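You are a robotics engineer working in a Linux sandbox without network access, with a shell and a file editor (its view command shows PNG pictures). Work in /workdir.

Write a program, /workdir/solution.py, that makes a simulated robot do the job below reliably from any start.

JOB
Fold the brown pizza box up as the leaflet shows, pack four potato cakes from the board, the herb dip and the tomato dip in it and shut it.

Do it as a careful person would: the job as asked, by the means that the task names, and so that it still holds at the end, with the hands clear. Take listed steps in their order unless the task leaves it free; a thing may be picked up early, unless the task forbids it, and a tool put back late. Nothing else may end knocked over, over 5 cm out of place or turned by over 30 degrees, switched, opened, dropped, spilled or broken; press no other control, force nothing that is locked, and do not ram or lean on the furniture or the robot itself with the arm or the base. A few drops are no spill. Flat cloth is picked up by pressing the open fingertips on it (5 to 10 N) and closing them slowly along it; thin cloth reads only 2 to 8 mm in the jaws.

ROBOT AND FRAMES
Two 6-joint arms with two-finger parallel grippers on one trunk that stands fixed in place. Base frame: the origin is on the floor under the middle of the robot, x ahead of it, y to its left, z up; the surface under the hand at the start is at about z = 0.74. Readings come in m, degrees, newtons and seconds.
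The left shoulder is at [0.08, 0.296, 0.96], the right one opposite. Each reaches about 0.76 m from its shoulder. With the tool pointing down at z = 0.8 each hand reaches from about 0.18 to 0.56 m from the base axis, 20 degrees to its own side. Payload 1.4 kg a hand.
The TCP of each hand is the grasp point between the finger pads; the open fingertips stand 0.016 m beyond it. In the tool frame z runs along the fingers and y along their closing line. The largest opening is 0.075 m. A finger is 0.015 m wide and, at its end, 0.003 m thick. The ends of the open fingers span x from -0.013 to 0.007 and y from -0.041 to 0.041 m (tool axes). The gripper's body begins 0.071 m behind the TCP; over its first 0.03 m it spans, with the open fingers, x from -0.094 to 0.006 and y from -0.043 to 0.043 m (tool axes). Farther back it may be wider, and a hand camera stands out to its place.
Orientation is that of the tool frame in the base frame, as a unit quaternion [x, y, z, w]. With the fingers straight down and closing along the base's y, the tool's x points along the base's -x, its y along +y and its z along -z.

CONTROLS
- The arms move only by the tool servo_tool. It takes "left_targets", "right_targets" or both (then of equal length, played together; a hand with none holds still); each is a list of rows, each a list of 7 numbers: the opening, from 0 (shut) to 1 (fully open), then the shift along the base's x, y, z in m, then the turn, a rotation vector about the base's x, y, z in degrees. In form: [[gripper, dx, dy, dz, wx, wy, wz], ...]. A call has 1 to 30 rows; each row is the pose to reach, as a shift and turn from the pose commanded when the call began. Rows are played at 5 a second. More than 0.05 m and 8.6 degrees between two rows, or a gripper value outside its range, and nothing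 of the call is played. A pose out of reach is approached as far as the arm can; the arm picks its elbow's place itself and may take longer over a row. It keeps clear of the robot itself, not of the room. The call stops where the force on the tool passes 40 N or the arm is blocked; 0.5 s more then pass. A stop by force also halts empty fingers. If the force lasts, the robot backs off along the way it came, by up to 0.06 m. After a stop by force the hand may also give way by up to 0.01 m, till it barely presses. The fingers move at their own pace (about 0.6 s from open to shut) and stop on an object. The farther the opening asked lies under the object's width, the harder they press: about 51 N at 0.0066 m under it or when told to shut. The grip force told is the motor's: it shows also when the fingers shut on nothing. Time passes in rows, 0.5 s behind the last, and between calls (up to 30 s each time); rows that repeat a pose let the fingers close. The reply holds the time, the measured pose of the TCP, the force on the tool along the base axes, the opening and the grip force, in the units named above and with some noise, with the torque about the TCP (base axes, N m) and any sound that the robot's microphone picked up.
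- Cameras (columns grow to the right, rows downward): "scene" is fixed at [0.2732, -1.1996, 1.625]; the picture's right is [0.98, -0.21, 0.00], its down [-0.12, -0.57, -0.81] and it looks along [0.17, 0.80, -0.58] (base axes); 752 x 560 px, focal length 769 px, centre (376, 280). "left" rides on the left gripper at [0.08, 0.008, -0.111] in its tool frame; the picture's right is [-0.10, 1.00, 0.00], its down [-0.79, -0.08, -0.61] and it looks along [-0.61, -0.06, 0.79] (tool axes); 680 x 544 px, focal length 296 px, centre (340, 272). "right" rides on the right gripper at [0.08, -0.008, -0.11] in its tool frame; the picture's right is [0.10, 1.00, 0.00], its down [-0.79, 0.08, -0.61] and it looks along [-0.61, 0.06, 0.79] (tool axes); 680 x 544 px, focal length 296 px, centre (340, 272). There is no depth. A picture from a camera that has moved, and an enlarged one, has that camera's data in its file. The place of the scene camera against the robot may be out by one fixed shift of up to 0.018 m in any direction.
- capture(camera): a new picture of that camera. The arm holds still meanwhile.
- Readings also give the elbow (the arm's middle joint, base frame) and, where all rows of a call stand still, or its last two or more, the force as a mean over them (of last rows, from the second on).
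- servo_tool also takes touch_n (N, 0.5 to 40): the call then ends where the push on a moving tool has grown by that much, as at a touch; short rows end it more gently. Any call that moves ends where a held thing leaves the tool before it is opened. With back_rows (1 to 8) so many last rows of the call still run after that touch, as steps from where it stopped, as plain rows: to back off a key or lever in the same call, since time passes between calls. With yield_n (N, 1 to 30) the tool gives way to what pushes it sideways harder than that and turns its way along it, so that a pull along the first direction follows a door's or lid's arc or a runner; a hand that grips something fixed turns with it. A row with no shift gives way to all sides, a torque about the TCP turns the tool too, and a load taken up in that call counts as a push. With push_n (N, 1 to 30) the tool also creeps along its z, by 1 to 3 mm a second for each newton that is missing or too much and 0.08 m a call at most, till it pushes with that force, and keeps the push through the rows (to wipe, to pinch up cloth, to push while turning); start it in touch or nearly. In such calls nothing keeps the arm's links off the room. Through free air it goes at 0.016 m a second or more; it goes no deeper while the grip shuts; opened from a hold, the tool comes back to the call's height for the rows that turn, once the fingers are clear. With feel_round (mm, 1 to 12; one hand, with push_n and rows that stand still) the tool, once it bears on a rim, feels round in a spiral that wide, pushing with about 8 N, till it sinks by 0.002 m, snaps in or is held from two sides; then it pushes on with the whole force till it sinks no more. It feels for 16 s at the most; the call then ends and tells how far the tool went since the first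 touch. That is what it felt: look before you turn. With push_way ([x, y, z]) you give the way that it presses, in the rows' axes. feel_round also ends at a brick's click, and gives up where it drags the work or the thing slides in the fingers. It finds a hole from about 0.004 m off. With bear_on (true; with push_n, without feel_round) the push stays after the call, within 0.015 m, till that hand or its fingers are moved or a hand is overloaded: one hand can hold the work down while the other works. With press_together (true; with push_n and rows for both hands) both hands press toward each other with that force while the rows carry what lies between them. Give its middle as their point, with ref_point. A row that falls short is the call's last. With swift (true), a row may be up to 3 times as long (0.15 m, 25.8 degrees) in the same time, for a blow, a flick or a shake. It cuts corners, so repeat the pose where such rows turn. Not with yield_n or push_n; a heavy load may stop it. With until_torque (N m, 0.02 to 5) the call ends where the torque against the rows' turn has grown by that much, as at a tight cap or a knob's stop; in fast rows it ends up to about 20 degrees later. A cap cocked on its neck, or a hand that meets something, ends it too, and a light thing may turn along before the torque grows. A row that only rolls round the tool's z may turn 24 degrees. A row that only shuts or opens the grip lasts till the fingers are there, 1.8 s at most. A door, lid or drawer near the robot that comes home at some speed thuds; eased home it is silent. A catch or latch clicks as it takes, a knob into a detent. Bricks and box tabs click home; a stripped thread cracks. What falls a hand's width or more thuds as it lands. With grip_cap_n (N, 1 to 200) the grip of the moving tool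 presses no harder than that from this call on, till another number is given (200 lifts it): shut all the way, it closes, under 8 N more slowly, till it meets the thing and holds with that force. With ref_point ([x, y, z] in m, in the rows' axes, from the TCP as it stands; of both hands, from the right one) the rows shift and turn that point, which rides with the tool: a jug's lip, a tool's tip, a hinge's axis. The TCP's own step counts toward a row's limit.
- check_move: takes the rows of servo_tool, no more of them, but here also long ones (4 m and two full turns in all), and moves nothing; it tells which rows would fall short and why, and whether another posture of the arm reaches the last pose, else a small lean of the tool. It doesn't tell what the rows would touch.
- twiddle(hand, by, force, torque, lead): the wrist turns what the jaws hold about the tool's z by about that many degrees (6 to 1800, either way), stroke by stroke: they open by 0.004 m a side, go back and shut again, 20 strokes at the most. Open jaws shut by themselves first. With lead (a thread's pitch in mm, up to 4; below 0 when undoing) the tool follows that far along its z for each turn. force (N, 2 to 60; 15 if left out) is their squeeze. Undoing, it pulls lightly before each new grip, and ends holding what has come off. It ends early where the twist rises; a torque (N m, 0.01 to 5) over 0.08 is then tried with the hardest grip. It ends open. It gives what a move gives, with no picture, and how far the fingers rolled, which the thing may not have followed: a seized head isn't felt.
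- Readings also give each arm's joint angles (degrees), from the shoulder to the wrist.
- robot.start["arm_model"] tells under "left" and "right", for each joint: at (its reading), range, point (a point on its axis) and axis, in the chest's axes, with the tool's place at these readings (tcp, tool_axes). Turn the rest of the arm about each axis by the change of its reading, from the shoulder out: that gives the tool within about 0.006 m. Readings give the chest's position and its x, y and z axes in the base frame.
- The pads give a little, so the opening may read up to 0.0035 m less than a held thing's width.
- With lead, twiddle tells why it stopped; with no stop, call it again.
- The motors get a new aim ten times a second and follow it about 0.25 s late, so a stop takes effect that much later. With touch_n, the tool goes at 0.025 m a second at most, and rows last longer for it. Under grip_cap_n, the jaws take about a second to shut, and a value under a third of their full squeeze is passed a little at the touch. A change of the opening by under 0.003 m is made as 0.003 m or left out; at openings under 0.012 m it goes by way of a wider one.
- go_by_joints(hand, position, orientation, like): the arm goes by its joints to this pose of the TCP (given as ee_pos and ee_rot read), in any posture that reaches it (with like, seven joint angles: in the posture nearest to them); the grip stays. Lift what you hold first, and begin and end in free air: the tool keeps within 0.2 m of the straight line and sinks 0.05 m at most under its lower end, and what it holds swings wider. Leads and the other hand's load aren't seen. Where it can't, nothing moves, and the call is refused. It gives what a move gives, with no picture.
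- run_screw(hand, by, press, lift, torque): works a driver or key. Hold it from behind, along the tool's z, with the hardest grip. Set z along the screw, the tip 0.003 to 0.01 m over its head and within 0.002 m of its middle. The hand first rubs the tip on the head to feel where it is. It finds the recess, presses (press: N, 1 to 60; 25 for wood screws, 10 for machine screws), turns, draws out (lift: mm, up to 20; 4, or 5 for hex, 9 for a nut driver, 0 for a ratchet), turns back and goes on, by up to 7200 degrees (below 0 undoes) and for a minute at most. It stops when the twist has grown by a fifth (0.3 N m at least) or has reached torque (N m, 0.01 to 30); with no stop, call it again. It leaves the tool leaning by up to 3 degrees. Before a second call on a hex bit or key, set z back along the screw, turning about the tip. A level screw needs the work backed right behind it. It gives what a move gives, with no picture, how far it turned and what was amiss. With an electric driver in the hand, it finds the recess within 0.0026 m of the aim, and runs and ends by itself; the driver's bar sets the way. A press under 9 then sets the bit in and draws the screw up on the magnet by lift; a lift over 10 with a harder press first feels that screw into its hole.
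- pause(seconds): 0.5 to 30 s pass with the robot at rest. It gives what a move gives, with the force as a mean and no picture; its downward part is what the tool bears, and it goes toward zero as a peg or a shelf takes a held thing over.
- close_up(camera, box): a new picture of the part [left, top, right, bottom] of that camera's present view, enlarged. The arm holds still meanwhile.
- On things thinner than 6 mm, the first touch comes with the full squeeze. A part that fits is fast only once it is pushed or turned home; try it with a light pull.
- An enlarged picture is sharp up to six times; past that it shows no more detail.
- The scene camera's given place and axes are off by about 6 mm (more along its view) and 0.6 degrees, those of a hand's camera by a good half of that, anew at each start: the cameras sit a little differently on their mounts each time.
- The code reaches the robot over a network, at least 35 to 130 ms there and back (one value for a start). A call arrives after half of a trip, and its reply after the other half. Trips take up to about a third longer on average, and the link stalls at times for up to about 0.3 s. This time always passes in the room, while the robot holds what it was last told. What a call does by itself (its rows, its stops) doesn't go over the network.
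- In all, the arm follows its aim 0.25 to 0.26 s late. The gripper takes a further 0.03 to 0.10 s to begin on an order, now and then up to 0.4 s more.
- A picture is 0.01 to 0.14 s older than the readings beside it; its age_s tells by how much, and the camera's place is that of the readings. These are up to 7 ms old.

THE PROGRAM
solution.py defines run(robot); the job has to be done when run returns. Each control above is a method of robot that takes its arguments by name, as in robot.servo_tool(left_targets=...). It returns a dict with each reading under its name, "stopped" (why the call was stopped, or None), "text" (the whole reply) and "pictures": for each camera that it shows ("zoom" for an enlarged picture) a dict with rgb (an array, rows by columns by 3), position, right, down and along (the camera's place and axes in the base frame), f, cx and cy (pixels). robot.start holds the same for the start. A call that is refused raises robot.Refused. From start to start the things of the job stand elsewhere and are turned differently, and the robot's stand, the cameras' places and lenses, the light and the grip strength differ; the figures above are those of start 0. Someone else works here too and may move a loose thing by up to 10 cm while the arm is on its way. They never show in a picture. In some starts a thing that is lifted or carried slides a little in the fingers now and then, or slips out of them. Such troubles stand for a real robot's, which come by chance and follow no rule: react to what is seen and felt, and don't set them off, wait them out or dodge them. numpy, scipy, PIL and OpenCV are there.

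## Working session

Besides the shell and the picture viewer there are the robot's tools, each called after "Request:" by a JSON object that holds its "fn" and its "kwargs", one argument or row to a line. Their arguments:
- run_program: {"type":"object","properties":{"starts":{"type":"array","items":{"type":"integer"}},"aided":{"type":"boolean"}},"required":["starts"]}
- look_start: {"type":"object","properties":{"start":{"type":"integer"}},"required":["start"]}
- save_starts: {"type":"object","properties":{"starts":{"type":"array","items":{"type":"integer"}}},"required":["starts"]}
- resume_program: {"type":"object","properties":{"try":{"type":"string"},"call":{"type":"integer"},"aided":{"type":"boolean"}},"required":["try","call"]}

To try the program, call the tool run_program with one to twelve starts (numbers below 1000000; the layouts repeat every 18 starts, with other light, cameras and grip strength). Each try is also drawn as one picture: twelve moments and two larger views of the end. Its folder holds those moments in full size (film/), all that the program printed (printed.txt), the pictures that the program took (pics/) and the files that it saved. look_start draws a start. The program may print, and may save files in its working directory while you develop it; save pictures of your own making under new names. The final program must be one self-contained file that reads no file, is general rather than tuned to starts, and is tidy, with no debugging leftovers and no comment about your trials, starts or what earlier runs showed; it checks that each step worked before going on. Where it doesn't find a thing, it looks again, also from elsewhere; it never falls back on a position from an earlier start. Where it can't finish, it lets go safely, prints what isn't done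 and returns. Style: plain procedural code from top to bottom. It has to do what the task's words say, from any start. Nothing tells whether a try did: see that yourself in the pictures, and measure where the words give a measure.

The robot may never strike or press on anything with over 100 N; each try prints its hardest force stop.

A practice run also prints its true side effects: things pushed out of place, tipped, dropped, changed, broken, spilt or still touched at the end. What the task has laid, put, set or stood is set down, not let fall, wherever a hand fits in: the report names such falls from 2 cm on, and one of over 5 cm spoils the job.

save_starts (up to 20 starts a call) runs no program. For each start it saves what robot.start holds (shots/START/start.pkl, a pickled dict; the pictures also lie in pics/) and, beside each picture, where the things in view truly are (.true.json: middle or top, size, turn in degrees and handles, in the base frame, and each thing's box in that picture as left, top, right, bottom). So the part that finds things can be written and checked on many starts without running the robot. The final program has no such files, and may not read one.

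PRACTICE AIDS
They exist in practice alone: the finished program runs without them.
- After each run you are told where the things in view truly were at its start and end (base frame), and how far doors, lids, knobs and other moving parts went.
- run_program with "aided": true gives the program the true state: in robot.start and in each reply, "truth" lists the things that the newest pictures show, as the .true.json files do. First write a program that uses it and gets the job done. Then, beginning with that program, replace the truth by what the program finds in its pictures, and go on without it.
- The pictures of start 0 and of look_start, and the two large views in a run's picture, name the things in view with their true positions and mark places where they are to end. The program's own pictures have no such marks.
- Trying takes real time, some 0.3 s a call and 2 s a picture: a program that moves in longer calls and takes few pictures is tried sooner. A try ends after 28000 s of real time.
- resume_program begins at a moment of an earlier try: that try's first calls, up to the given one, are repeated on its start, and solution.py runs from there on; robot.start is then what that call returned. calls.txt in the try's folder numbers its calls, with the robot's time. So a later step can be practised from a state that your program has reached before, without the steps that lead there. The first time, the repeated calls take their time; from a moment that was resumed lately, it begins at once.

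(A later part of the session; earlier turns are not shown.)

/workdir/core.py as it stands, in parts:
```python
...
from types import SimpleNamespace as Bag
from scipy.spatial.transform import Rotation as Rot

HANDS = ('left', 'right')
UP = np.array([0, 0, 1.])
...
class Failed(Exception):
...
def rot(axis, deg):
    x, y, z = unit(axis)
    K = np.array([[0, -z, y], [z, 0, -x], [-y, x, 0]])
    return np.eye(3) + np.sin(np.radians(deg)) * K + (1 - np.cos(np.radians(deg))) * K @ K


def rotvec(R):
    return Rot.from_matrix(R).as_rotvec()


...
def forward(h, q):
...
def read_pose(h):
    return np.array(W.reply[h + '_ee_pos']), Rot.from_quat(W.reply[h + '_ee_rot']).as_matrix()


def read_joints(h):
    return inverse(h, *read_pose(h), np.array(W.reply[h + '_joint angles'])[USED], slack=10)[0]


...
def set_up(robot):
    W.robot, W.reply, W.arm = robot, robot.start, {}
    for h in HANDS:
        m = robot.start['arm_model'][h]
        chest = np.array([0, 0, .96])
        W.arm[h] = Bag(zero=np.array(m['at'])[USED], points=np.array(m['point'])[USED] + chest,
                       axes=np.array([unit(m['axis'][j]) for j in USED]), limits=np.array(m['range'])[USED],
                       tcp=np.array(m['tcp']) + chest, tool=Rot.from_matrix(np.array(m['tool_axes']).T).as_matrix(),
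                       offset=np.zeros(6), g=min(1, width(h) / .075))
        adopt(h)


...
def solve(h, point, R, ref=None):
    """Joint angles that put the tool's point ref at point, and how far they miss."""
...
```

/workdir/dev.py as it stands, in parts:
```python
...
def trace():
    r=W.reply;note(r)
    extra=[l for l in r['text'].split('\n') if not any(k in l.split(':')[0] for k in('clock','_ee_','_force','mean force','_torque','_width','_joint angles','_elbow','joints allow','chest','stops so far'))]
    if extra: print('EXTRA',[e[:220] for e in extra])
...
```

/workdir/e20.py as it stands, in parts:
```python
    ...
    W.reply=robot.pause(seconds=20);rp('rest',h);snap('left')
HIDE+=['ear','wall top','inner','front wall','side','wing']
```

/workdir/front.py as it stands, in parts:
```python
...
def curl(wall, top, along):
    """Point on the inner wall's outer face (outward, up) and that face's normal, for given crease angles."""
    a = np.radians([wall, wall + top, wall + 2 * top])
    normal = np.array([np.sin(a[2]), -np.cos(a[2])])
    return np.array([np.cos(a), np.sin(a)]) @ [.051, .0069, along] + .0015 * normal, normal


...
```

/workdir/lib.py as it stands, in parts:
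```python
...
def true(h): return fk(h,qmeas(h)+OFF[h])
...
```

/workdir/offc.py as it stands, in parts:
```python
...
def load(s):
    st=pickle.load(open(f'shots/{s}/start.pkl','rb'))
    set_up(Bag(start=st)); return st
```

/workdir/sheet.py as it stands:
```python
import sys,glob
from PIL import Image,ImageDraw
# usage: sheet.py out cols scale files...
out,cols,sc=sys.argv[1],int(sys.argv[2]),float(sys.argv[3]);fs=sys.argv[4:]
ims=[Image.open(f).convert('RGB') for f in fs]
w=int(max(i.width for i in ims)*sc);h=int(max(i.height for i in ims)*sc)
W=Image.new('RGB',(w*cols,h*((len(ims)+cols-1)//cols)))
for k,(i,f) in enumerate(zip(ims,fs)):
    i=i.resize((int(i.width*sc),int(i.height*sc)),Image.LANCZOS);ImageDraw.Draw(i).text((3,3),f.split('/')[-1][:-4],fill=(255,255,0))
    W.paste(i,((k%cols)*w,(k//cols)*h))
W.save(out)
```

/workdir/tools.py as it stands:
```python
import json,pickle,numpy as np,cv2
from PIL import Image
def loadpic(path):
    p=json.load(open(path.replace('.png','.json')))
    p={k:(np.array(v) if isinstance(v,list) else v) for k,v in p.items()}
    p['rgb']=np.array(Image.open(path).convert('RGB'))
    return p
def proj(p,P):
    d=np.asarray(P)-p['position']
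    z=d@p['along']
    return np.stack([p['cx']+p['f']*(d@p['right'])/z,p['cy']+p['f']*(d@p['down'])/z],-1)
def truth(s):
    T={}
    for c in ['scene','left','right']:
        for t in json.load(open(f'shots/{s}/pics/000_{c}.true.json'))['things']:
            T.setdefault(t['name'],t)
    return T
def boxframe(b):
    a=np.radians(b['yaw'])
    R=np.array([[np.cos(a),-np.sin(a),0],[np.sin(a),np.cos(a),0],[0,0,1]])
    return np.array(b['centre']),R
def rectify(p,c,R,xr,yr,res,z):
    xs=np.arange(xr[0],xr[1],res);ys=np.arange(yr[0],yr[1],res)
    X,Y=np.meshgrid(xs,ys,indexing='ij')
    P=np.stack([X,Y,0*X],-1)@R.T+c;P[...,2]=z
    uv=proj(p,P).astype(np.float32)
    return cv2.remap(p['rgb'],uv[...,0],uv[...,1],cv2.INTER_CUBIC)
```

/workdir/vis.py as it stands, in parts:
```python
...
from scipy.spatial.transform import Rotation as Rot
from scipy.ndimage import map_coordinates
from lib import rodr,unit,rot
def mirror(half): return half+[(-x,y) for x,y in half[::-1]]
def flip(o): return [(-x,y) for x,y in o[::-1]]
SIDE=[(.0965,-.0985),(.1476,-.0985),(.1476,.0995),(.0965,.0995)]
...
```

View /workdir/v/s.png

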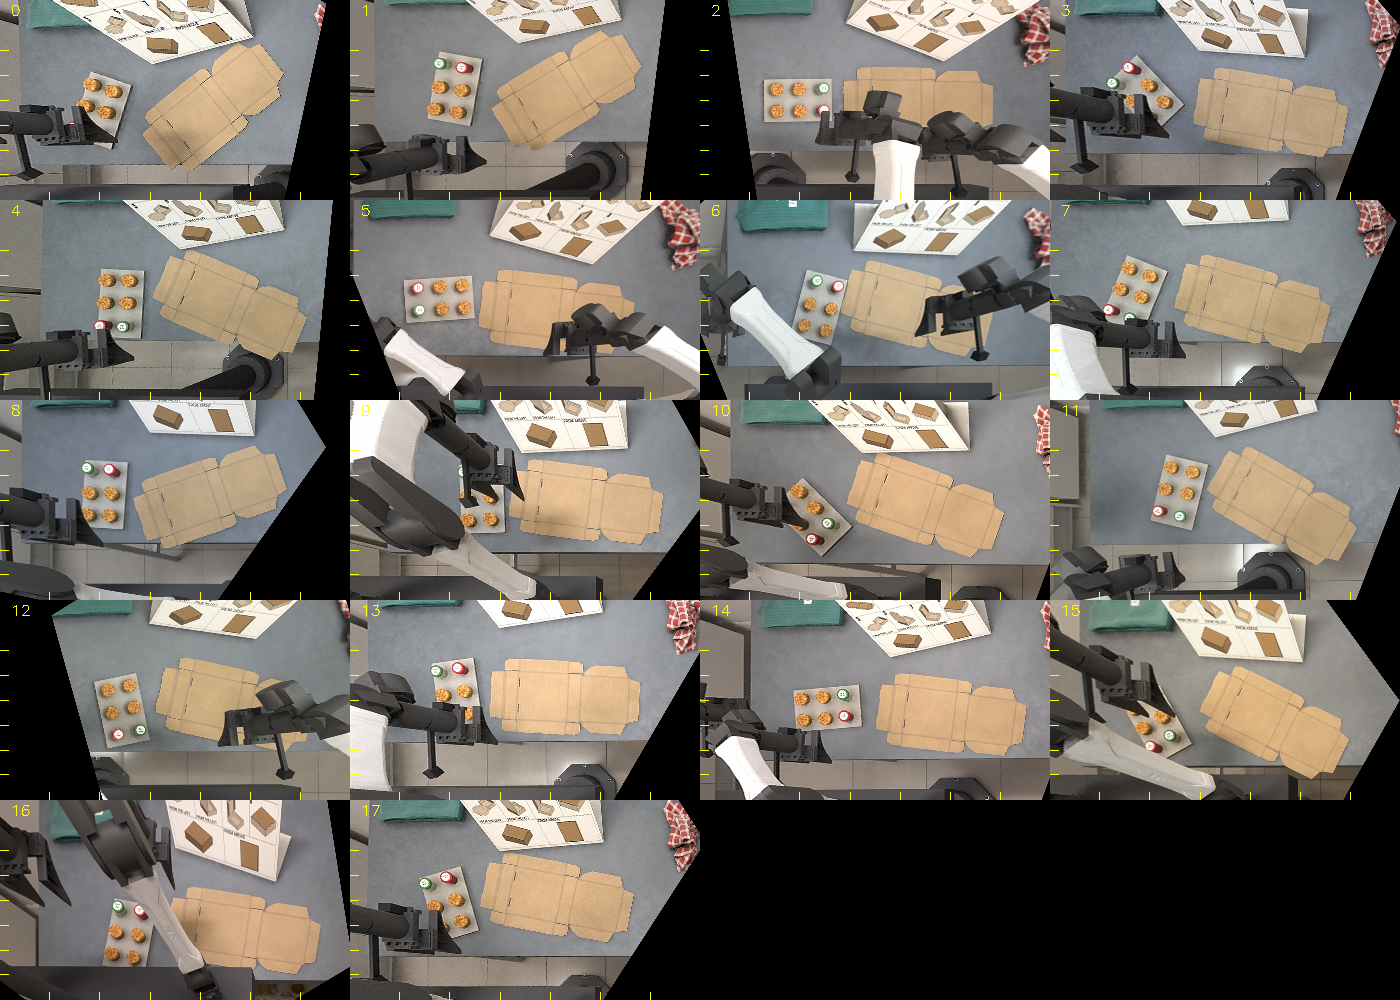

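```bash
cd /workdir
cat > t2.py <<'Z'
from tools import *
import pickle
np.set_printoptions(precision=2,suppress=True,linewidth=200)
for s in range(18):
    T=truth(s);b=T['brown pizza box'];c,R=boxframe(b);o=f"{s} z{b['centre'][2]:.4f} "
    for cam in('scene','right'):
        p=loadpic(f'shots/{s}/pics/000_{cam}.png')
        def med(xr,yr):
            a=rectify(p,c,R,xr,yr,.004,.742).reshape(-1,3).astype(float);a=a[a.sum(1)>200]
            m=np.median(a,0) if len(a) else np.ones(3);return f"{m.mean():.0f},{(m[0]-m[2])/m.sum():+.3f},{(m[1]-(m[0]+m[2])/2)/m.sum():+.3f}"
        a=p['rgb'].reshape(-1,3).astype(float);t=(a[:,0]-a[:,2])/(a.sum(1)+1)
        o+=f"| f{p['f']:.0f} card {med((-.09,.09),(-.1,.1))} table {med((-.2,-.16),(-.2,.1))} p20 {np.percentile(t[a.sum(1)>250],20):+.3f}"
    print(o)
print(json.load(open('shots/0/pics/000_left.true.json'))['things'][:3])
st=pickle.load(open('shots/0/start.pkl','rb'));print(st.keys())
Z
python t2.py; python sheet.py v/s.png 4 0.5 shots/{0,5,8,11}/pics/000_right.png shots/{0,5,8,16}/pics/000_left.png
```

```text
0 z0.7410 | f769 card 174,+0.140,+0.009 table 140,-0.021,+0.001 p20 -0.020| f296 card 219,+0.111,+0.013 table 183,-0.031,-0.005 p20 -0.028
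1 z0.7410 | f558 card 166,+0.157,+0.006 table 142,+0.000,+0.000 p20 -0.002| f296 card 174,+0.111,+0.015 table 152,-0.039,+0.002 p20 -0.040
2 z0.7410 | f769 card 160,+0.154,+0.004 table 149,-0.009,-0.004 p20 -0.009| f296 card 166,+0.133,+0.010 table 151,-0.024,+0.003 p20 -0.024
3 z0.7410 | f486 card 164,+0.122,+0.006 table 147,-0.041,-0.005 p20 -0.036| f296 card 194,+0.067,+0.016 table 168,-0.093,+0.001 p20 -0.088
4 z0.7410 | f502 card 159,+0.128,+0.014 table 146,-0.034,+0.006 p20 -0.031| f296 card 168,+0.127,+0.014 table 208,+0.018,+0.007 p20 -0.026
5 z0.7410 | f769 card 174,+0.161,+0.002 table 152,+0.002,-0.003 p20 +0.000| f296 card 184,+0.148,+0.007 table 156,-0.004,-0.002 p20 -0.003
6 z0.7410 | f514 card 179,+0.112,+0.011 table 157,-0.045,+0.001 p20 -0.045| f296 card 220,+0.091,+0.012 table 177,-0.060,-0.004 p20 -0.060
7 z0.7410 | f475 card 169,+0.132,+0.013 table 151,-0.029,+0.003 p20 -0.028| f296 card 177,+0.137,+0.008 table 160,-0.017,-0.002 p20 -0.011
8 z0.7410 | f650 card 158,+0.112,+0.009 table 138,-0.060,-0.004 p20 -0.054| f296 card 195,+0.122,+0.001 table 173,-0.038,-0.010 p20 -0.031
9 z0.7410 | f560 card 187,+0.144,+0.004 table 158,-0.015,-0.001 p20 -0.011| f296 card 206,+0.139,+0.011 table 178,-0.015,+0.002 p20 -0.018
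10 z0.7410 | f769 card 181,+0.162,+0.004 table 157,+0.011,-0.003 p20 +0.006| f296 card 171,+0.154,+0.009 table 207,+0.039,+0.003 p20 +0.003
11 z0.7410 | f498 card 174,+0.134,+0.010 table 153,-0.024,-0.001 p20 -0.023| f296 card 208,+0.111,+0.017 table 118,+0.124,+0.000 p20 -0.020
12 z0.7410 | f769 card 168,+0.149,+0.015 table 146,-0.011,+0.006 p20 -0.013| f296 card 164,+0.142,+0.018 table 165,+0.107,+0.007 p20 -0.019
13 z0.7410 | f539 card 201,+0.143,+0.005 table 173,-0.015,-0.004 p20 -0.013| f296 card 193,+0.134,+0.012 table 164,-0.010,+0.003 p20 -0.017
14 z0.7410 | f769 card 182,+0.161,+0.002 table 162,+0.004,-0.004 p20 +0.002| f296 card 180,+0.141,+0.006 table 160,-0.002,-0.001 p20 -0.013
15 z0.7410 | f572 card 176,+0.178,+0.011 table 155,+0.028,+0.005 p20 +0.021| f296 card 191,+0.169,+0.013 table 167,+0.022,+0.005 p20 +0.017
16 z0.7410 | f644 card 168,+0.157,-0.003 table 149,-0.007,-0.008 p20 -0.003| f296 card 164,+0.126,+0.008 table 152,-0.040,-0.002 p20 -0.037
17 z0.7410 | f556 card 180,+0.153,+0.005 table 163,+0.041,-0.020 p20 -0.005| f296 card 188,+0.144,+0.006 table 208,+0.035,+0.001 p20 -0.008
[{'name': 'brown pizza box', 'centre': [0.413, -0.176, 0.741], 'size': [0.193, 0.203, 0.003], 'yaw': -142.0, 'tilt': 0, 'foot_top_z': [0.74, 0.743], 'box': [0, 177, 135, 331]}, {'name': 'potato cake', 'centre': [0.521, 0.133, 0.758], 'size': [0.05, 0.05, 0.021], 'yaw': -109.0, 'tilt': 0, 'foot_top_z': [0.748, 0.769], 'box': [271, 292, 293, 325]}, {'name': 'brown pizza box inside', 'top': [0.414, -0.177, 0.743], 'size': [0.166, 0.166], 'yaw': -142.0}]
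dict_keys(['stopped', 'text', 'clock', 'left_ee_pos', 'left_ee_rot', 'left_wrist_force', 'left_ft_torque', 'left_gripper_width', 'left_finger_force', 'left_joint angles', 'left_elbow', 'right_ee_pos', 'right_ee_rot', 'right_wrist_force', 'right_ft_torque', 'right_gripper_width', 'right_finger_force', 'right_joint angles', 'right_elbow', 'chest position', 'chest axes', 'pictures', 'arm_model'])
```

View /workdir/v/s.png

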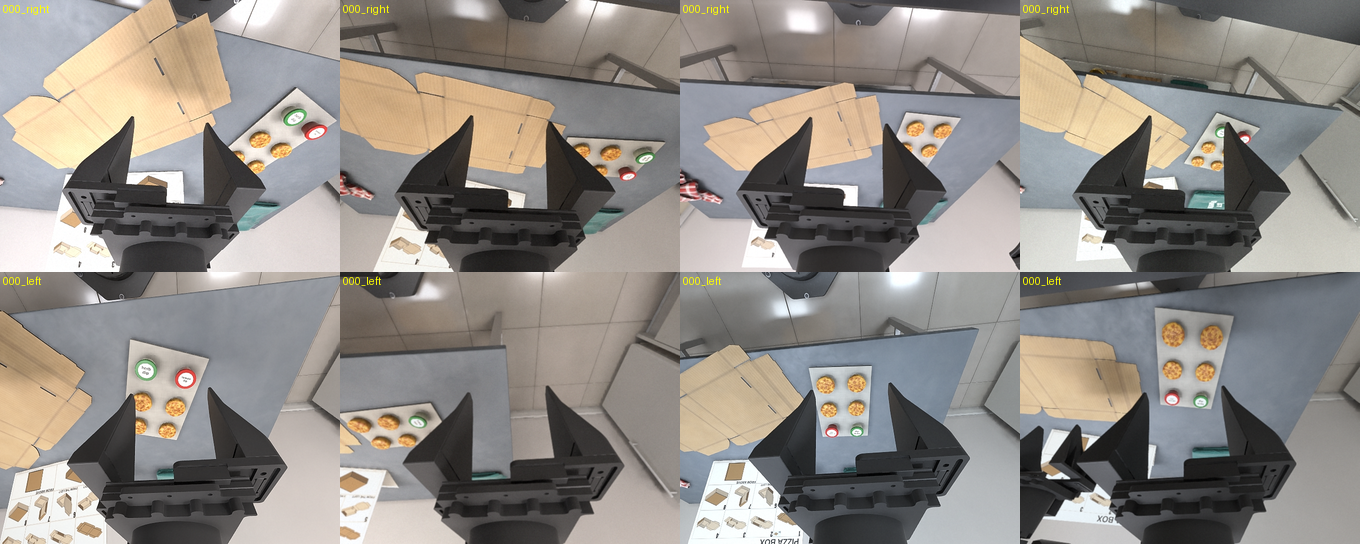

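```bash
cd /workdir && python - <<'Z'
from PIL import Image
import glob
a=Image.open('shots/0/pics/000_right.png').crop((230,0,480,200)).resize((750,600),Image.BICUBIC)
b=Image.open('runs/068_start3/pics/594_left.png').crop((100,0,400,240)).resize((750,600),Image.BICUBIC)
W=Image.new('RGB',(1500,600));W.paste(a,(0,0));W.paste(b,(750,0));W.save('v/s.png')
import pickle
log,am,TR=pickle.load(open('cal3.pkl','rb'));print(len(log),log[3].keys(),log[3]['pic'].keys(),log[3]['pic']['right'])
Z
```

```text
63 dict_keys(['h', 'qd', 'qm', 'meas', 's', 'pic', 'g', 'r', 'x', 'e', 'res', 'J']) dict_keys(['position', 'right', 'down', 'along', 'f', 'cx', 'cy', 'age_s', 'rgb']) [-0.9824 -0.1816  0.0428]
```

View /workdir/v/s.png

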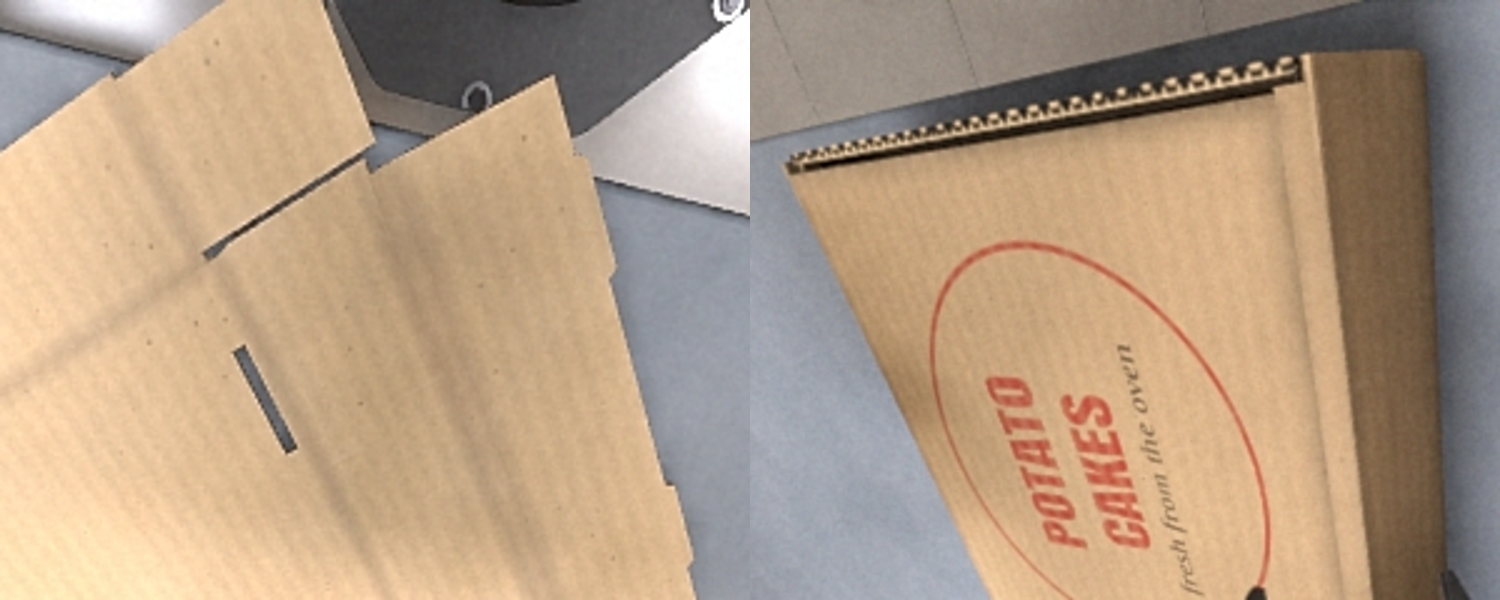

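```bash
cd /workdir && cat > see.py <<'Z'


# ---------------------------------------------------------------- the box as a set of hinged panels

def both_halves(half):
    return half + [(-x, y) for x, y in half[::-1]]


def mirrored(outline, sx=-1, sy=1):
    return [(sx * x, sy * y) for x, y in outline[::sx * sy]]


TABLE = .74
HALF = .0015
SIDE = [(.0965, -.0985), (.1476, -.0985), (.1476, .0995), (.0965, .0995)]
EAR = [(.100, -.1585), (.136, -.1585), (.146, -.139), (.146, -.098), (.100, -.098)]
WING = [(.092, .161), (.1003, .1627), (.108, .168), (.120, .182), (.135, .208), (.135, .324), (.092, .341)]
# Name: (panel it hangs on, a point of its crease, the way it points when flat, outline). The box's +x is its near side, +y its lid.
PANELS = {
    'base': (None, (0, 0), (0, 0), both_halves([(.0965, -.1015), (.0965, .1015)])),
    'near side': ('base', (.0965, 0), (1, 0), SIDE),
    'far side': ('base', (-.0965, 0), (-1, 0), mirrored(SIDE)),
    'near front ear': ('near side', (0, -.0982), (0, -1), EAR),
    'far front ear': ('far side', (0, -.0982), (0, -1), mirrored(EAR)),
    'near back ear': ('near side', (0, .0982), (0, 1), mirrored(EAR, 1, -1)),
    'far back ear': ('far side', (0, .0982), (0, 1), mirrored(EAR, -1, -1)),
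    'front wall': ('base', (0, -.1015), (0, -1), both_halves([(.098, -.1525), (.098, -.1015)])),
    'wall top': ('front wall', (0, -.1525), (0, -1), both_halves([(.0945, -.1594), (.0945, -.1525)])),
    'inner wall': ('wall top', (0, -.1594), (0, -1), both_halves([(.0915, -.2096), (.0945, -.1594)])),
    'back wall': ('base', (0, .1015), (0, 1), both_halves([(.0965, .1015), (.0965, .155)])),
    'lid': ('back wall', (0, .155), (0, 1), both_halves([(.092, .155), (.092, .347)])),
    'near wing': ('lid', (.092, 0), (1, 0), WING),
    'far wing': ('lid', (-.092, 0), (-1, 0), mirrored(WING)),
    'flap': ('lid', (0, .347), (0, 1), both_halves([(.087, .347), (.075, .390)])),
}
NAMES = list(PANELS)
CORNERS = [np.array([(x, y, z) for x, y in PANELS[n][3] for z in (-HALF, HALF)]) for n in NAMES]


def outline_samples():
    """Points along all panels' edges: panel number, place and outward direction."""
    rows = []
    for i, name in enumerate(NAMES):
        outline = np.array(PANELS[name][3])
        for a, b in zip(outline, np.roll(outline, -1, 0)):
            length = np.linalg.norm(b - a)
            t, count = (b - a) / length, int((length - .004) / .005) + 1
            for s in (np.arange(count) - (count - 1) / 2) * .005 + length / 2:
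                x, y = a + t * s
                on_tab = y < -.209 and .032 < abs(x) < .074
                if length > .008 and not on_tab:
                    rows.append([i, x, y, 0, t[1], -t[0], 0])
    rows = np.array(rows)
    return rows[:, 0].astype(int), rows[:, 1:4], rows[:, 4:7]


SAMPLE_PANEL, SAMPLE_AT, SAMPLE_OUT = outline_samples()


def new_box(x, y, yaw, angles=None):
    return Bag(c=np.array([x, y, TABLE]), yaw=yaw, B=rot(UP, yaw), angle=dict(angles or dict.fromkeys(NAMES[1:], 0)))


def panel_frames(box):
    frames = {'base': (box.B, box.c + UP * HALF)}
    for name in NAMES[1:]:
        parent, pivot, out, _ = PANELS[name]
        Q, pivot, (R, t) = rot([out[1], -out[0], 0], box.angle[name]), np.r_[pivot, 0], frames[parent]
        frames[name] = R @ Q, t + R @ (pivot - Q @ pivot)
    return np.array([R for R, t in frames.values()]), np.array([t for R, t in frames.values()])


def panel_corners(box):
    return [corners @ R.T + t for corners, R, t in zip(CORNERS, *panel_frames(box))]


# ---------------------------------------------------------------- pictures

GRID = .004
MAP_X, MAP_Y = np.arange(.08, .8, GRID), np.arange(-.85, .5, GRID)
GRIPPER = [np.array([(x, s * y, z) for x, y, z in points for s in (-1, 1)]) for points in (
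    [(.012, .009, .022), (-.016, .009, .022), (.012, .031, -.06), (-.098, .031, -.06)],
    [(.012, .047, -.066), (-.098, .047, -.066), (.02, .047, -.105), (-.098, .047, -.2)])]


def camera_pose(view, offset, mount):
    p, R = forward(view.camera, view.q + offset)[:2]
    return p + R @ (view.mount_p + mount[:3]), R @ Rot.from_rotvec(mount[3:]).as_matrix() @ view.mount_R


def project(view, points):
    d = (points - view.p) @ view.R
    return view.centre + view.f * d[..., :2] / np.maximum(d[..., 2:], .02)


def on_plane(view, pixel, z):
    ray = view.R @ np.r_[(pixel - view.centre) / view.f, 1]
    return view.p + ray * (z - view.p[2]) / ray[2]


def fill(shape, polygons):
    mask = np.zeros(shape, np.uint8)
    for points in polygons:
        cv2.fillConvexPoly(mask, cv2.convexHull(np.round((points - .5) * 16).astype(np.int32)), 1, shift=4)
    return mask


def sample(image, pixels):
    return map_coordinates(image, [pixels[..., 1] - .5, pixels[..., 0] - .5], order=1)


def take_view(camera):
    W.reply = W.robot.capture(camera=camera)
    picture = W.reply['pictures'][camera]
    view = Bag(camera=camera, rgb=picture['rgb'], f=picture['f'], centre=np.array([picture['cx'], picture['cy']]), p=np.array(picture['position']),
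               R=Rot.from_matrix(np.column_stack([picture['right'], picture['down'], picture['along']])).as_matrix())
    view.free = np.ones(view.rgb.shape[:2], np.float32)
    if camera in HANDS:
        p, R = read_pose(camera)
        view.q, view.mount_p, view.mount_R = read_joints(camera), R.T @ (view.p - p), R.T @ view.R
        view.free -= fill(view.free.shape, [project(view, points @ R.T + p) for points in GRIPPER])
        view.p, view.R = camera_pose(view, W.arm[camera].offset, W.arm[camera].mount)
    return view


def from_above(view, image, z=TABLE):
    points = np.stack(np.meshgrid(MAP_X, MAP_Y, [z], indexing='ij'), -1)[:, :, 0]
    return sample(image, project(view, points)) * ((points - view.p) @ view.R[:, 2] > .05)


def table_colour(views):
    """Gains that make the table grey: it is the coolest large patch of the work area."""
    colours = np.vstack([np.stack([from_above(v, v.rgb[..., k] * v.free)[MAP_X > .36] for k in range(3)], -1).reshape(-1, 3) for v in views])
    colours = colours[(colours.min(1) > 70) & (colours.max(1) < 250)]
    warmth = (colours[:, 0] - colours[:, 2]) / colours.sum(1)
    grey = np.median(colours[abs(warmth - np.percentile(warmth, 15)) < .01], 0)
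    return (grey.mean() / grey).astype(np.float32)


def develop(view):
    """Add the view's warmth, and its evidence for card: 1 card, -1 something else, 0 unknown."""
    rgb = cv2.GaussianBlur(view.rgb.astype(np.float32), (0, 0), .8) * W.gain[view.camera]
    view.light = rgb.mean(-1)
    view.warmth = (rgb[..., 0] - rgb[..., 2]) / (3 * view.light + 20)
    view.green = (rgb[..., 1] - (rgb[..., 0] + rgb[..., 2]) / 2) / (3 * view.light + 20)
    view.card = np.clip((view.warmth - .1) / .025, -1, 1) * np.clip((view.light - 15) / 30, 0, 1) * view.free
    view.card[view.warmth > .3] = 0
    return view


# ---------------------------------------------------------------- fitting the box to pictures

def search(views, box, distance, turns):
    """The pose near the given one at which the box's shadow, cast from the cameras, covers the most card."""
    best, half, reach = (-np.inf, box), 125, int(distance / GRID)
    centre = (box.c[:2] - [MAP_X[0], MAP_Y[0]]) / GRID
    maps = [cv2.warpAffine(from_above(v, v.card), np.array([[1, 0, half + reach - centre[1]], [0, 1, half + reach - centre[0]]]),
                           (2 * (half + reach) + 1,) * 2) for v in views]
    for turn in turns:
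        corners, score = panel_corners(new_box(*box.c[:2], box.yaw + turn, box.angle)), 0
        for view, evidence in zip(views, maps):
            cast = [view.p + (P - view.p) * (view.p[2] - TABLE) / np.maximum(view.p[2] - P[:, 2:], .03) for P in corners]
            shadow = fill((2 * half + 1,) * 2, [(P - box.c)[:, 1::-1] / GRID + half + .5 for P in cast])
            score = score + cv2.matchTemplate(evidence, shadow.astype(np.float32), cv2.TM_CCORR)
        shifts = (np.moveaxis(np.indices(score.shape), 0, -1) - reach) * GRID
        score = score - 1000 * np.linalg.norm(shifts, axis=-1) - abs(turn)
        k = np.unravel_index(score.argmax(), score.shape)
        if score[k] > best[0]:
            best = score[k], new_box(*(box.c[:2] + shifts[k]), box.yaw + turn, box.angle)
    return best[1]


def silhouette(view, box):
    return fill(view.card.shape, [project(view, P) for P in panel_corners(box)])


def find_edges(view, box, reach):
    """Pair points of the model's silhouette with the nearest edge of the card in the picture."""
    R, t = (v[SAMPLE_PANEL] for v in panel_frames(box))
    P, out, face = (R @ SAMPLE_AT[..., None])[..., 0] + t, (R @ SAMPLE_OUT[..., None])[..., 0], R[:, :, 2]
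    middle = project(view, P)
    along = project(view, P + 1e-4 * np.cross(face, out)) - middle
    normal = along[:, ::-1] * [1, -1] / (np.linalg.norm(along, axis=1, keepdims=True) + 1e-12)
    normal *= np.sign(((project(view, P + 1e-4 * out) - middle) * normal).sum(1))[:, None]
    side = np.sign(((project(view, P + 1e-4 * face) - middle) * normal).sum(1)) * HALF
    pixel, depth = project(view, P + face * side[:, None]), (P - view.p) @ view.R[:, 2]
    mask, usable = silhouette(view, box), depth > .05
    for gap in (2 + .002 * view.f / np.maximum(depth, .05), 3 + .005 * view.f / np.maximum(depth, .05)):
        beyond = pixel + normal * gap[:, None]
        usable &= (sample(mask, beyond) == 0) & (sample(view.free, beyond) == 1)
    i = np.flatnonzero(usable & (sample(view.free, pixel - 4 * normal) == 1))
    steps = np.arange(-reach - 4, reach + 4.1, .5)
    line = pixel[i, None] + normal[i, None] * steps[:, None]
    warmth, free = sample(view.warmth, line), sample(view.free, line)
    inside, outside, slope = warmth[:, :-16], warmth[:, 16:], warmth[:, 6:-10] - warmth[:, 10:-6]
    fits = (inside > .1) & (outside < .11) & (inside - outside > .04) & (free[:, 16:] == 1)
    score = np.where(fits, slope, 0) / (1 + (steps[8:-8] / reach) ** 2)
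    k, r = score[:, 1:-1].argmax(1) + 1, np.arange(len(i))
    a, b, c = slope[r, k - 1], slope[r, k], slope[r, k + 1]
    found = steps[8:-8][k] + .25 * np.clip((a - c) / np.minimum(a - 2 * b + c, -1e-6), -2, 2)
    good = score[r, k] > .015
    j = i[good]
    return Bag(panel=SAMPLE_PANEL[j], at=SAMPLE_AT[j] + np.outer(side[j], UP), normal=normal[j], pixel=pixel[j] + normal[j] * found[good, None], tried=SAMPLE_PANEL[i])


def fit(view, box, spread, reaches):
    """Adjust camera, box pose and crease angles, each within its spread, till the silhouette lies on the card's edges."""
    def varied(x):
        moved = Bag(**{**vars(view), 'p': view.p + x[:3], 'R': Rot.from_rotvec(x[3:6]).as_matrix() @ view.R})
        return moved, new_box(*(box.c[:2] + x[6:8]), box.yaw + x[8], {n: box.angle[n] + d for n, d in zip(NAMES[1:], x[9:])})

    def misses(x):
        moved, trial = varied(x)
        R, t = (v[edges.panel] for v in panel_frames(trial))
        return ((project(moved, (R @ edges.at[..., None])[..., 0] + t) - edges.pixel) * edges.normal).sum(1)

    basis = np.diag(spread)[:, spread > 0]
    u = np.zeros(basis.shape[1])
    for reach in reaches:
        edges = find_edges(*varied(basis @ u), reach)
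        e = misses(basis @ u)
        J = np.column_stack([(misses(basis @ u + 1e-4 * b) - e) / 1e-4 for b in basis.T])
        step = np.zeros(len(u))
        for width_px in np.geomspace(reach, reach / 4, 6):
            weight = 1 / (1 + ((e + J @ step) / width_px) ** 2) ** 2 / 2
            information = J.T @ (J * weight[:, None]) + np.eye(len(u))
            step = -np.linalg.solve(information, J.T @ (weight * e) + u)
        u += step
    moved, trial = varied(basis @ u)
    return Bag(view=moved, box=trial, covariance=basis @ np.linalg.inv(information) @ basis.T, edges=edges, hits=edges.panel[abs(misses(basis @ u)) < 1.5])


# ---------------------------------------------------------------- calibrating the arms on the flat blank

def camera_from_blank(view, box):
    """Where the camera truly stood against the flat blank, with the covariance of that."""
    seen = search([view], box, .06, np.arange(-12, 13, 3))
    Q = box.B @ seen.B.T
    view = Bag(**{**vars(view), 'p': box.c + Q @ (view.p - seen.c), 'R': Q @ view.R})
    return fit(view, box, np.r_[[.03] * 3, [.1] * 3, np.zeros(17)], (24, 16, 8, 4, 2.5))


def calibrate(views, box):
    """Find each arm's joint offsets and camera mount, and the blank's pose, from views of the flat blank."""
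    fits = [f for f in (camera_from_blank(v, box) for v in views) if len(f.hits) > max(60, .6 * len(f.edges.tried))]
    for h in HANDS:
        if sum(f.view.camera == h for f in fits) < 4:
            raise Failed(f'the {h} hand does not see the flat box well enough')
    play_in_arm = np.diag(np.r_[[.0007] * 3, [.003] * 3, np.zeros(17)] ** 2)
    whiten = [np.linalg.inv(np.linalg.cholesky((f.covariance + play_in_arm)[:6, :6])) for f in fits]
    spread = np.r_[np.tile(np.r_[[1.3] * 6, [.0035] * 3, [.006] * 3], 2), .05, .05, 10]

    def misses(u):
        x, out = u * spread, []
        Q, centre = rot(UP, x[26]), box.c + np.r_[x[24:26], 0]
        for f, A in zip(fits, whiten):
            y = x[12 * HANDS.index(f.view.camera):][:12]
            p, R = camera_pose(f.view, y[:6], y[6:])
            out.append(A @ np.r_[Q.T @ (p - centre) + box.c - f.view.p, rotvec(Q.T @ R @ f.view.R.T)])
        return np.r_[np.ravel(out), u]

    result = least_squares(misses, np.zeros(27), loss='soft_l1', f_scale=2)
    x = result.x * spread
    for k, h in enumerate(HANDS):
        a = W.arm[h]
        a.offset, a.mount = x[12 * k:][:6], x[12 * k + 6:][:6]
        a.p, a.R = forward(h, a.q + a.offset)[:2]
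    for view in views:
        view.p, view.R = camera_pose(view, W.arm[view.camera].offset, W.arm[view.camera].mount)
    print('cal', len(fits), len(views), misses(result.x)[:-27].reshape(-1, 6).std(0).round(1), x[:6].round(1), x[12:18].round(1))  #DEV
    return new_box(*(box.c[:2] + x[24:26]), box.yaw + x[26])
Z
python - <<'Z'
s=open('/workdir/core.py').read()
s=s.replace("from scipy.spatial.transform import Rotation as Rot\n","from scipy.ndimage import map_coordinates\nfrom scipy.optimize import least_squares\nfrom scipy.spatial.transform import Rotation as Rot\n")
s=s.replace("offset=np.zeros(6), g=min","offset=np.zeros(6), mount=np.zeros(6), g=min")
s=s.replace("W.robot, W.reply, W.arm = robot, robot.start, {}","W.robot, W.reply, W.arm, W.gain = robot, robot.start, {}, {}")
s=s.replace("        trace()\n","        trace()  #DEV\n")
open('/workdir/core.py','w').write(s)
Z
cat > offc.py <<'Z'
import pickle,json,time,numpy as np
from PIL import Image
exec(open('core.py').read());exec(open('see.py').read())
np.set_printoptions(precision=3,suppress=True,linewidth=200)
def load(s):
    st=pickle.load(open(f'shots/{s}/start.pkl','rb'))
    set_up(Bag(start=st,capture=lambda camera:st)); return st
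def draw(view,box,edges=None,sc=1):
    im=cv2.resize(view.rgb,None,fx=sc,fy=sc,interpolation=cv2.INTER_CUBIC)
    fr=cv2.resize(view.free,None,fx=sc,fy=sc);im[fr<.5]=im[fr<.5]//2+np.array([0,60,0],np.uint8)
    for P in panel_corners(box):
        if ((P-view.p)@view.R[:,2]).min()>.02: cv2.polylines(im,[np.round((project(view,(P[::2]+P[1::2])/2)*sc-.5)*16).astype(np.int32)],True,(0,0,255),1,cv2.LINE_AA,4)
    if edges is not None:
        for u in edges.pixel: cv2.circle(im,tuple(np.round((u*sc-.5)*16).astype(int)),20,(255,0,0),-1,cv2.LINE_AA,4)
    return im
def sheet(ims,cols,name='v/s.png'):
    h,w=max(i.shape[0] for i in ims),max(i.shape[1] for i in ims);S=np.zeros((h*-(-len(ims)//cols),w*cols,3),np.uint8)
    for k,i in enumerate(ims): S[k//cols*h:][:i.shape[0],k%cols*w:][:,:i.shape[1]]=i
    Image.fromarray(S).save(name)
Z
cat > t3.py <<'Z'
exec(open('offc.py').read())
from tools import truth
for s in range(18):
    load(s);b=truth(s)['brown pizza box'];t0=time.time()
    vs=[take_view(c) for c in('scene','left','right')]
    for v in vs: W.gain[v.camera]=table_colour([v]);develop(v)
    box=search(vs,new_box(.47,-.2,180),.2,np.arange(-75,76,5))
    print(s,((box.c-b['centre'])[:2]*1000).round(),round(box.yaw-b['yaw']%360),round(time.time()-t0,1),end=' | ')
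print()
for s in(3,0):
    log,am,TR=pickle.load(open(f'cal{s}.pkl','rb'));st=load(s);vs=[]
    for l in log:
        if l['h']=='scene' or l['g']>.1: continue
        h=l['h'];p,R=forward(h,np.array(l['qm']))[:2]
        r={**st,h+'_ee_pos':p,h+'_ee_rot':Rot.from_matrix(R).as_quat(),h+'_joint angles':np.insert(l['qm'],2,0),'pictures':{h:l['pic']}}
        W.robot.capture=lambda camera:r;vs.append(take_view(h))
    print(len(vs),[l['g'] for l in log][:8])
    for h in HANDS: W.gain[h]=table_colour([v for v in vs if v.camera==h])
    for v in vs: develop(v)
    b=TR['brown pizza box'];t0=time.time()
    box=calibrate(vs,new_box(b['centre'][0]+.01,b['centre'][1]-.01,b['yaw']%360+2));print(box.c,box.yaw,b['centre'],b['yaw']%360,time.time()-t0)
fs=[camera_from_blank(v,box) for v in vs[::len(vs)//6][:6]]
sheet([draw(f.view,box,f.edges,.7) for f in fs],3)
Z
python t3.py
```

```text
0 [  1. -12.] 2 0.4 | 1 [5. 5.] -1 0.3 | 2 [-2. 19.] 0 0.4 | 3 [-3. -6.] 0 0.3 | 4 [-7. -8.] -3 0.3 | 5 [-13. -11.] 2 0.3 | 6 [-3. 13.] 0 0.3 | 7 [-5. -5.] 0 0.3 | 8 [-7. -9.] 1 0.4 | 9 [ 9. -1.] -3 0.4 | 10 [ 9. 16.] -1 0.4 | 11 [-9. -4.] 0 0.4 | 12 [11. 19.] -2 0.4 | 13 [ 2. -2.] -2 0.3 | 14 [-23. -11.] 3 0.4 | 15 [-3. -3.] 1 0.4 | 16 [-4.  3.] -1 0.4 | 17 [-14.  -2.] 1 0.4 | Traceback (most recent call last):
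  File "/workdir/t3.py", line 17, in <module>
    print(len(vs),[l['g'] for l in log][:8])
                   ~^^^^^
KeyError: 'g'
```

```bash
cd /workdir && sed -i "s/print(len(vs),\[l\['g'\] for l in log\]\[:8\])/print(len(vs),[l.get('g') for l in log][:8])/; s/for s in range(18):/for s in range(0):/" t3.py && python t3.py
```

```text
30 [1, 0, 1, 0, 1, 0, 1, 0]
cal 29 30 [0.8 0.8 0.9 1.  1.  1.3] [-0.3 -0.1  0.8 -1.3  0.5  0.1] [-0.3 -0.   0.8 -2.1 -0.7 -0.8]
[ 0.462 -0.191  0.74 ] 170.22629447548164 [0.457, -0.194, 0.741] 170.0 3.0201010704040527
30 [1, 0, 1, 0, 1, 0, 1, 0]
cal 30 30 [0.8 1.1 1.1 1.4 1.3 1.1] [-0.5  0.5 -0.3  1.2  1.   0.1] [ 0.8 -0.   0.2 -1.2  0.4 -4.2]
[ 0.416 -0.173  0.74 ] 218.67556502431128 [0.413, -0.176, 0.741] 218.0 3.645219087600708
```

```bash
cd /workdir && cat > t4.py <<'Z'
exec(open('offc.py').read())
D=[]
for s in(3,0):
    log,am,TR=pickle.load(open(f'cal{s}.pkl','rb'));st=load(s);vs=[]
    for l in log:
        if l['h']=='scene' or 'g' not in l: continue
        h=l['h'];p,R=forward(h,np.array(l['qm']))[:2]
        r={**st,h+'_ee_pos':p,h+'_ee_rot':Rot.from_matrix(R).as_quat(),h+'_joint angles':np.insert(l['qm'],2,0),'pictures':{h:l['pic']}}
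        W.robot.capture=lambda camera:r;v=take_view(h);v.g=l['g'];v.s=l['s'];v.start=s;vs.append(v)
    for h in HANDS: W.gain[h]=table_colour([v for v in vs if v.camera==h])
    b=TR['brown pizza box'];box=new_box(*b['centre'][:2],b['yaw']%360)
    ims=[]
    for h in HANDS:
        for g in(0,1):
            m=np.percentile([v.rgb.mean(-1)/np.median(v.rgb) for v in vs if v.camera==h and v.g==g],75,axis=0)
            ims.append(np.dstack([np.clip(m*160,0,255).astype(np.uint8)]*3))
    pickle.dump(ims,open(f'fing{s}.pkl','wb'))
    for v in vs:
        f=camera_from_blank(develop(v),box)
        if len(f.hits)>max(60,.6*len(f.edges.tried)):
            D.append(dict(start=s,h=v.camera,q=v.q,s=v.s,mp=v.mount_p,mR=v.mount_R,p=f.view.p,R=f.view.R,cov=f.covariance[:6,:6],box=box.c))
pickle.dump(D,open('D.pkl','wb'));print(len(D))
fs=[camera_from_blank(v,box) for v in vs[::21][:3]]
sheet([draw(f.view,box,f.edges,.7) for f in fs]+[cv2.resize(i[200:300,240:440],(476,238),interpolation=cv2.INTER_CUBIC) for i in (ims[0],ims[1],ims[3])],3)
Z
python t4.py
```

```text
116
```

View /workdir/v/s.png

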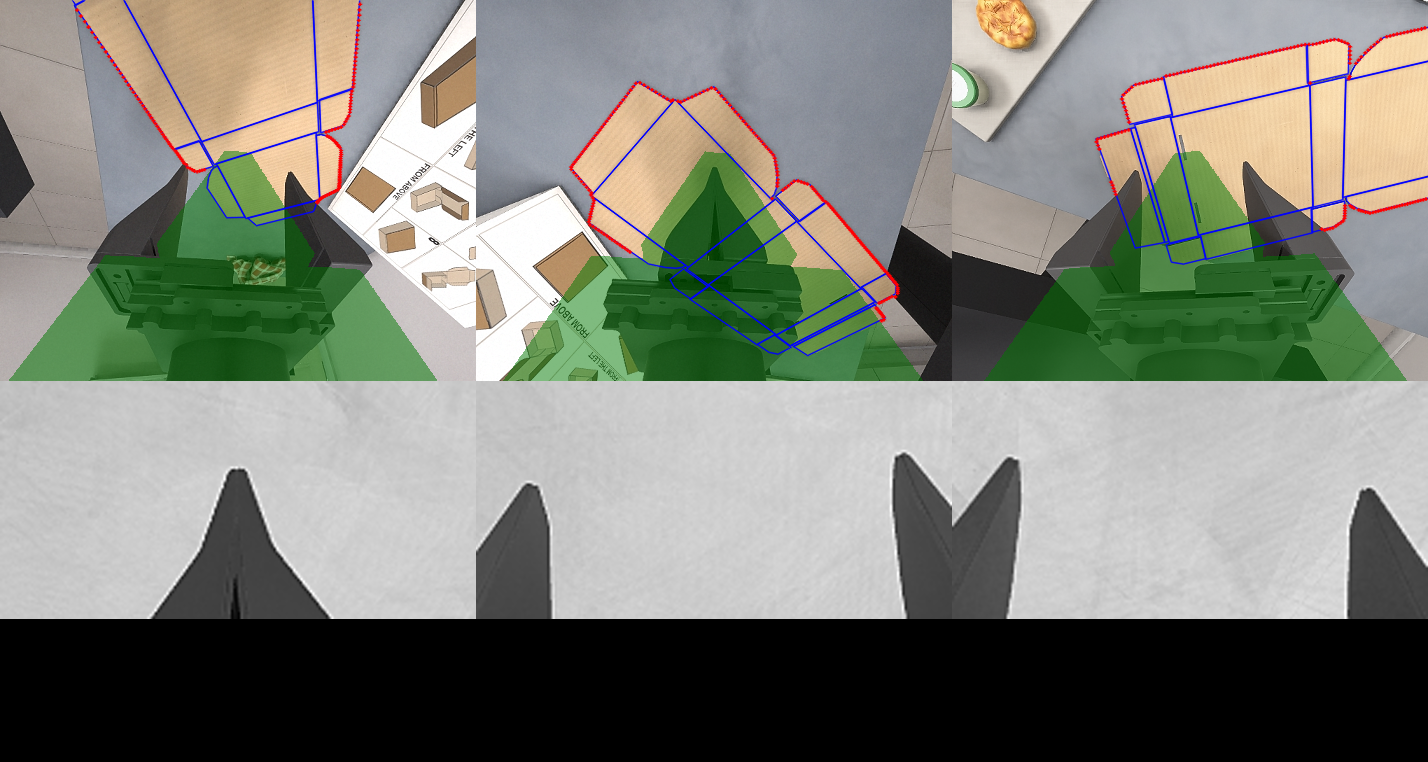

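```bash
cd /workdir && cat > t5.py <<'Z'
exec(open('offc.py').read())
load(0);D=pickle.load(open('D.pkl','rb'))
def grav(h,q):
    p,R,ax,pt=forward(h,q)
    M=[(1,1.47,(pt[1]+pt[2])/2),(2,.98,(pt[2]+pt[3])/2),(3,.47,(pt[3]+pt[4])/2),(4,.4,pt[5]),(5,.7,p+R@[-.04,0,-.09])]
    return np.array([sum(ax[j]@np.cross(c-pt[j],[0,0,-9.81*m]) for k,m,c in M if k>=j) for j in range(6)])
for d in D:
    d['G']=grav(d['h'],d['q']);d['A']=np.linalg.inv(np.linalg.cholesky(d['cov']+np.diag([.0005]*3+[.002]*3)**2))
    d['v']=Bag(camera=d['h'],q=d['q'],mount_p=d['mp'],mount_R=d['mR'])
print('G',np.mean([d['G'] for d in D],0),np.std([d['G'] for d in D],0))
def tippix(m):
    m=m[200:300,240:440,0].astype(float);dark=np.clip((m[:10].mean()-m)/(m[:10].mean()-m.min()*1.15),0,1)
    v0=np.argmax(dark.sum(1)>2.5);u=(dark[v0+2:v0+8]*(np.arange(200)+.5)).sum()/dark[v0+2:v0+8].sum()
    k=int(u);return u+240,200+v0+4-dark[v0-3:v0+4,k-1:k+1].mean(1).sum()
for s in(3,0):
  for k,h in enumerate(HANDS):
    L=[d for d in D if d['start']==s and d['h']==h];px=np.array(tippix(pickle.load(open(f'fing{s}.pkl','rb'))[2*k]))
    for feats in([],['G'],['G','s'],['G','s','sg']):
        def res(x,raw=False):
            o=[]
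            for d in L:
                dq=x[:6].copy()
                for i,f in enumerate(feats): dq+=x[12+6*i:18+6*i]*(np.tanh(d['G']/.1) if f=='sg' else d[f])
                p,R=camera_pose(d['v'],dq,x[6:12]*([.001]*3+[.01745]*3));e=np.r_[p-d['p'],rotvec(R@d['R'].T)]
                o.append(e*([1000]*3+[57.3]*3) if raw else d['A']@e)
            return np.array(o) if raw else np.r_[np.ravel(o),x/np.r_[[2]*6,[5]*3,[.4]*3,[.5]*(len(x)-12)]]
        r=least_squares(res,np.zeros(12+6*len(feats)),loss='soft_l1',f_scale=2);x=r.x
        mp=np.mean([d['mp'] for d in L],0)+x[6:9]/1000;mR=Rot.from_rotvec(np.radians(x[9:12])).as_matrix()@L[0]['mR']
        c=(np.array([.007,0,.016])-mp)@mR
        np.set_printoptions(precision=2)
        print(s,h[0],feats,'cost',round(r.cost),'rms',np.median(abs(res(x,True)),0)*1.5,'tip px miss',px-([340,272]+296*c[:2]/c[2]),'mount',x[6:12])
        if len(feats)==2: print('      ',*x[:6].reshape(-1,6),*x[12:].reshape(-1,6))
Z
python t5.py
```

```text
G [ 0.     9.852  5.163  0.219 -0.027  0.002] [0.    1.652 0.451 0.405 0.188 0.008]
3 l [] cost 172 rms [2.24 1.39 1.37 0.28 0.36 0.33] tip px miss [-80.26 -17.65] mount [ 0.7  -1.46 -5.24 -0.09 -0.18  0.  ]
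3 l ['G'] cost 160 rms [1.87 1.46 1.42 0.29 0.37 0.34] tip px miss [-80.16 -19.79] mount [-0.03 -1.41 -2.85 -0.08  0.03  0.  ]
3 l ['G', 's'] cost 128 rms [2.19 1.06 1.36 0.21 0.36 0.25] tip px miss [-80.3  -18.94] mount [ 0.34 -1.5  -3.99 -0.09 -0.04 -0.  ]
       [ 0.35 -1.08  0.69 -1.27  0.59  0.4 ] [-0.    0.06  0.06  0.14  0.41 -0.11] [-0.13 -0.05 -0.05 -0.1  -0.13 -0.06]
3 l ['G', 's', 'sg'] cost 125 rms [2.19 1.08 1.42 0.21 0.34 0.22] tip px miss [-80.28 -18.9 ] mount [ 0.26 -1.49 -4.02 -0.09 -0.02 -0.  ]
3 r [] cost 189 rms [3.57 3.03 2.25 0.29 0.63 0.32] tip px miss [ 61.88 -18.1 ] mount [-4.01  0.13 -1.95  0.02 -0.08  0.  ]
3 r ['G'] cost 132 rms [2.47 3.11 1.33 0.33 0.46 0.27] tip px miss [ 62.55 -22.51] mount [-4.35  0.65  2.17  0.12  0.09 -0.03]
3 r ['G', 's'] cost 103 rms [3.2  3.09 1.3  0.27 0.42 0.11] tip px miss [ 62.72 -22.83] mount [-4.21  0.63  2.54  0.07  0.03 -0.02]
       [-0.63 -2.51  1.74 -1.82 -0.65 -0.8 ] [0.   0.15 0.01 0.54 0.69 0.07] [-0.04 -0.06 -0.01 -0.07 -0.1  -0.2 ]
3 r ['G', 's', 'sg'] cost 99 rms [3.03 3.13 1.26 0.25 0.54 0.14] tip px miss [ 62.82 -22.54] mount [-4.2   0.66  2.3   0.07  0.02 -0.02]
0 l [] cost 234 rms [1.79 2.35 1.88 0.41 0.45 0.26] tip px miss [-4.16  6.93] mount [ 1.08  0.26 -0.97  0.2   0.16  0.01]
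0 l ['G'] cost 223 rms [1.9  2.35 1.5  0.32 0.33 0.28] tip px miss [-3.66  5.28] mount [0.65 0.42 0.76 0.17 0.27 0.01]
0 l ['G', 's'] cost 197 rms [1.55 1.85 1.72 0.27 0.32 0.24] tip px miss [-3.67  5.79] mount [ 0.94  0.38 -0.05  0.15  0.24  0.  ]
       [-0.22  0.42 -0.28  1.34  0.8  -0.15] [-0.    0.02 -0.09  0.52  0.3  -0.16] [-0.13 -0.02 -0.01 -0.04 -0.13 -0.06]
0 l ['G', 's', 'sg'] cost 173 rms [1.67 1.61 1.57 0.27 0.33 0.14] tip px miss [-2.92  5.86] mount [0.49 0.66 0.44 0.13 0.26 0.  ]
0 r [] cost 198 rms [2.34 2.71 2.14 0.55 0.37 0.25] tip px miss [ 64.31 -23.68] mount [  6.77  -0.77 -10.22  -0.09  -0.2   -0.08]
0 r ['G'] cost 140 rms [1.44 2.79 1.97 0.6  0.27 0.24] tip px miss [ 63.72 -27.66] mount [ 6.49 -1.03 -6.42 -0.08 -0.08 -0.09]
0 r ['G', 's'] cost 112 rms [1.62 1.72 1.75 0.47 0.27 0.14] tip px miss [ 64.13 -27.3 ] mount [ 6.65 -0.85 -6.56 -0.09 -0.17 -0.09]
       [ 0.26 -1.86  1.1  -1.3   0.22 -4.14] [-0.    0.1   0.03  0.71  0.25  0.08] [-0.1  -0.06 -0.04 -0.06 -0.1  -0.12]
0 r ['G', 's', 'sg'] cost 107 rms [1.31 1.82 1.68 0.48 0.31 0.13] tip px miss [ 64.19 -27.34] mount [ 6.74 -0.86 -6.61 -0.11 -0.17 -0.09]
```

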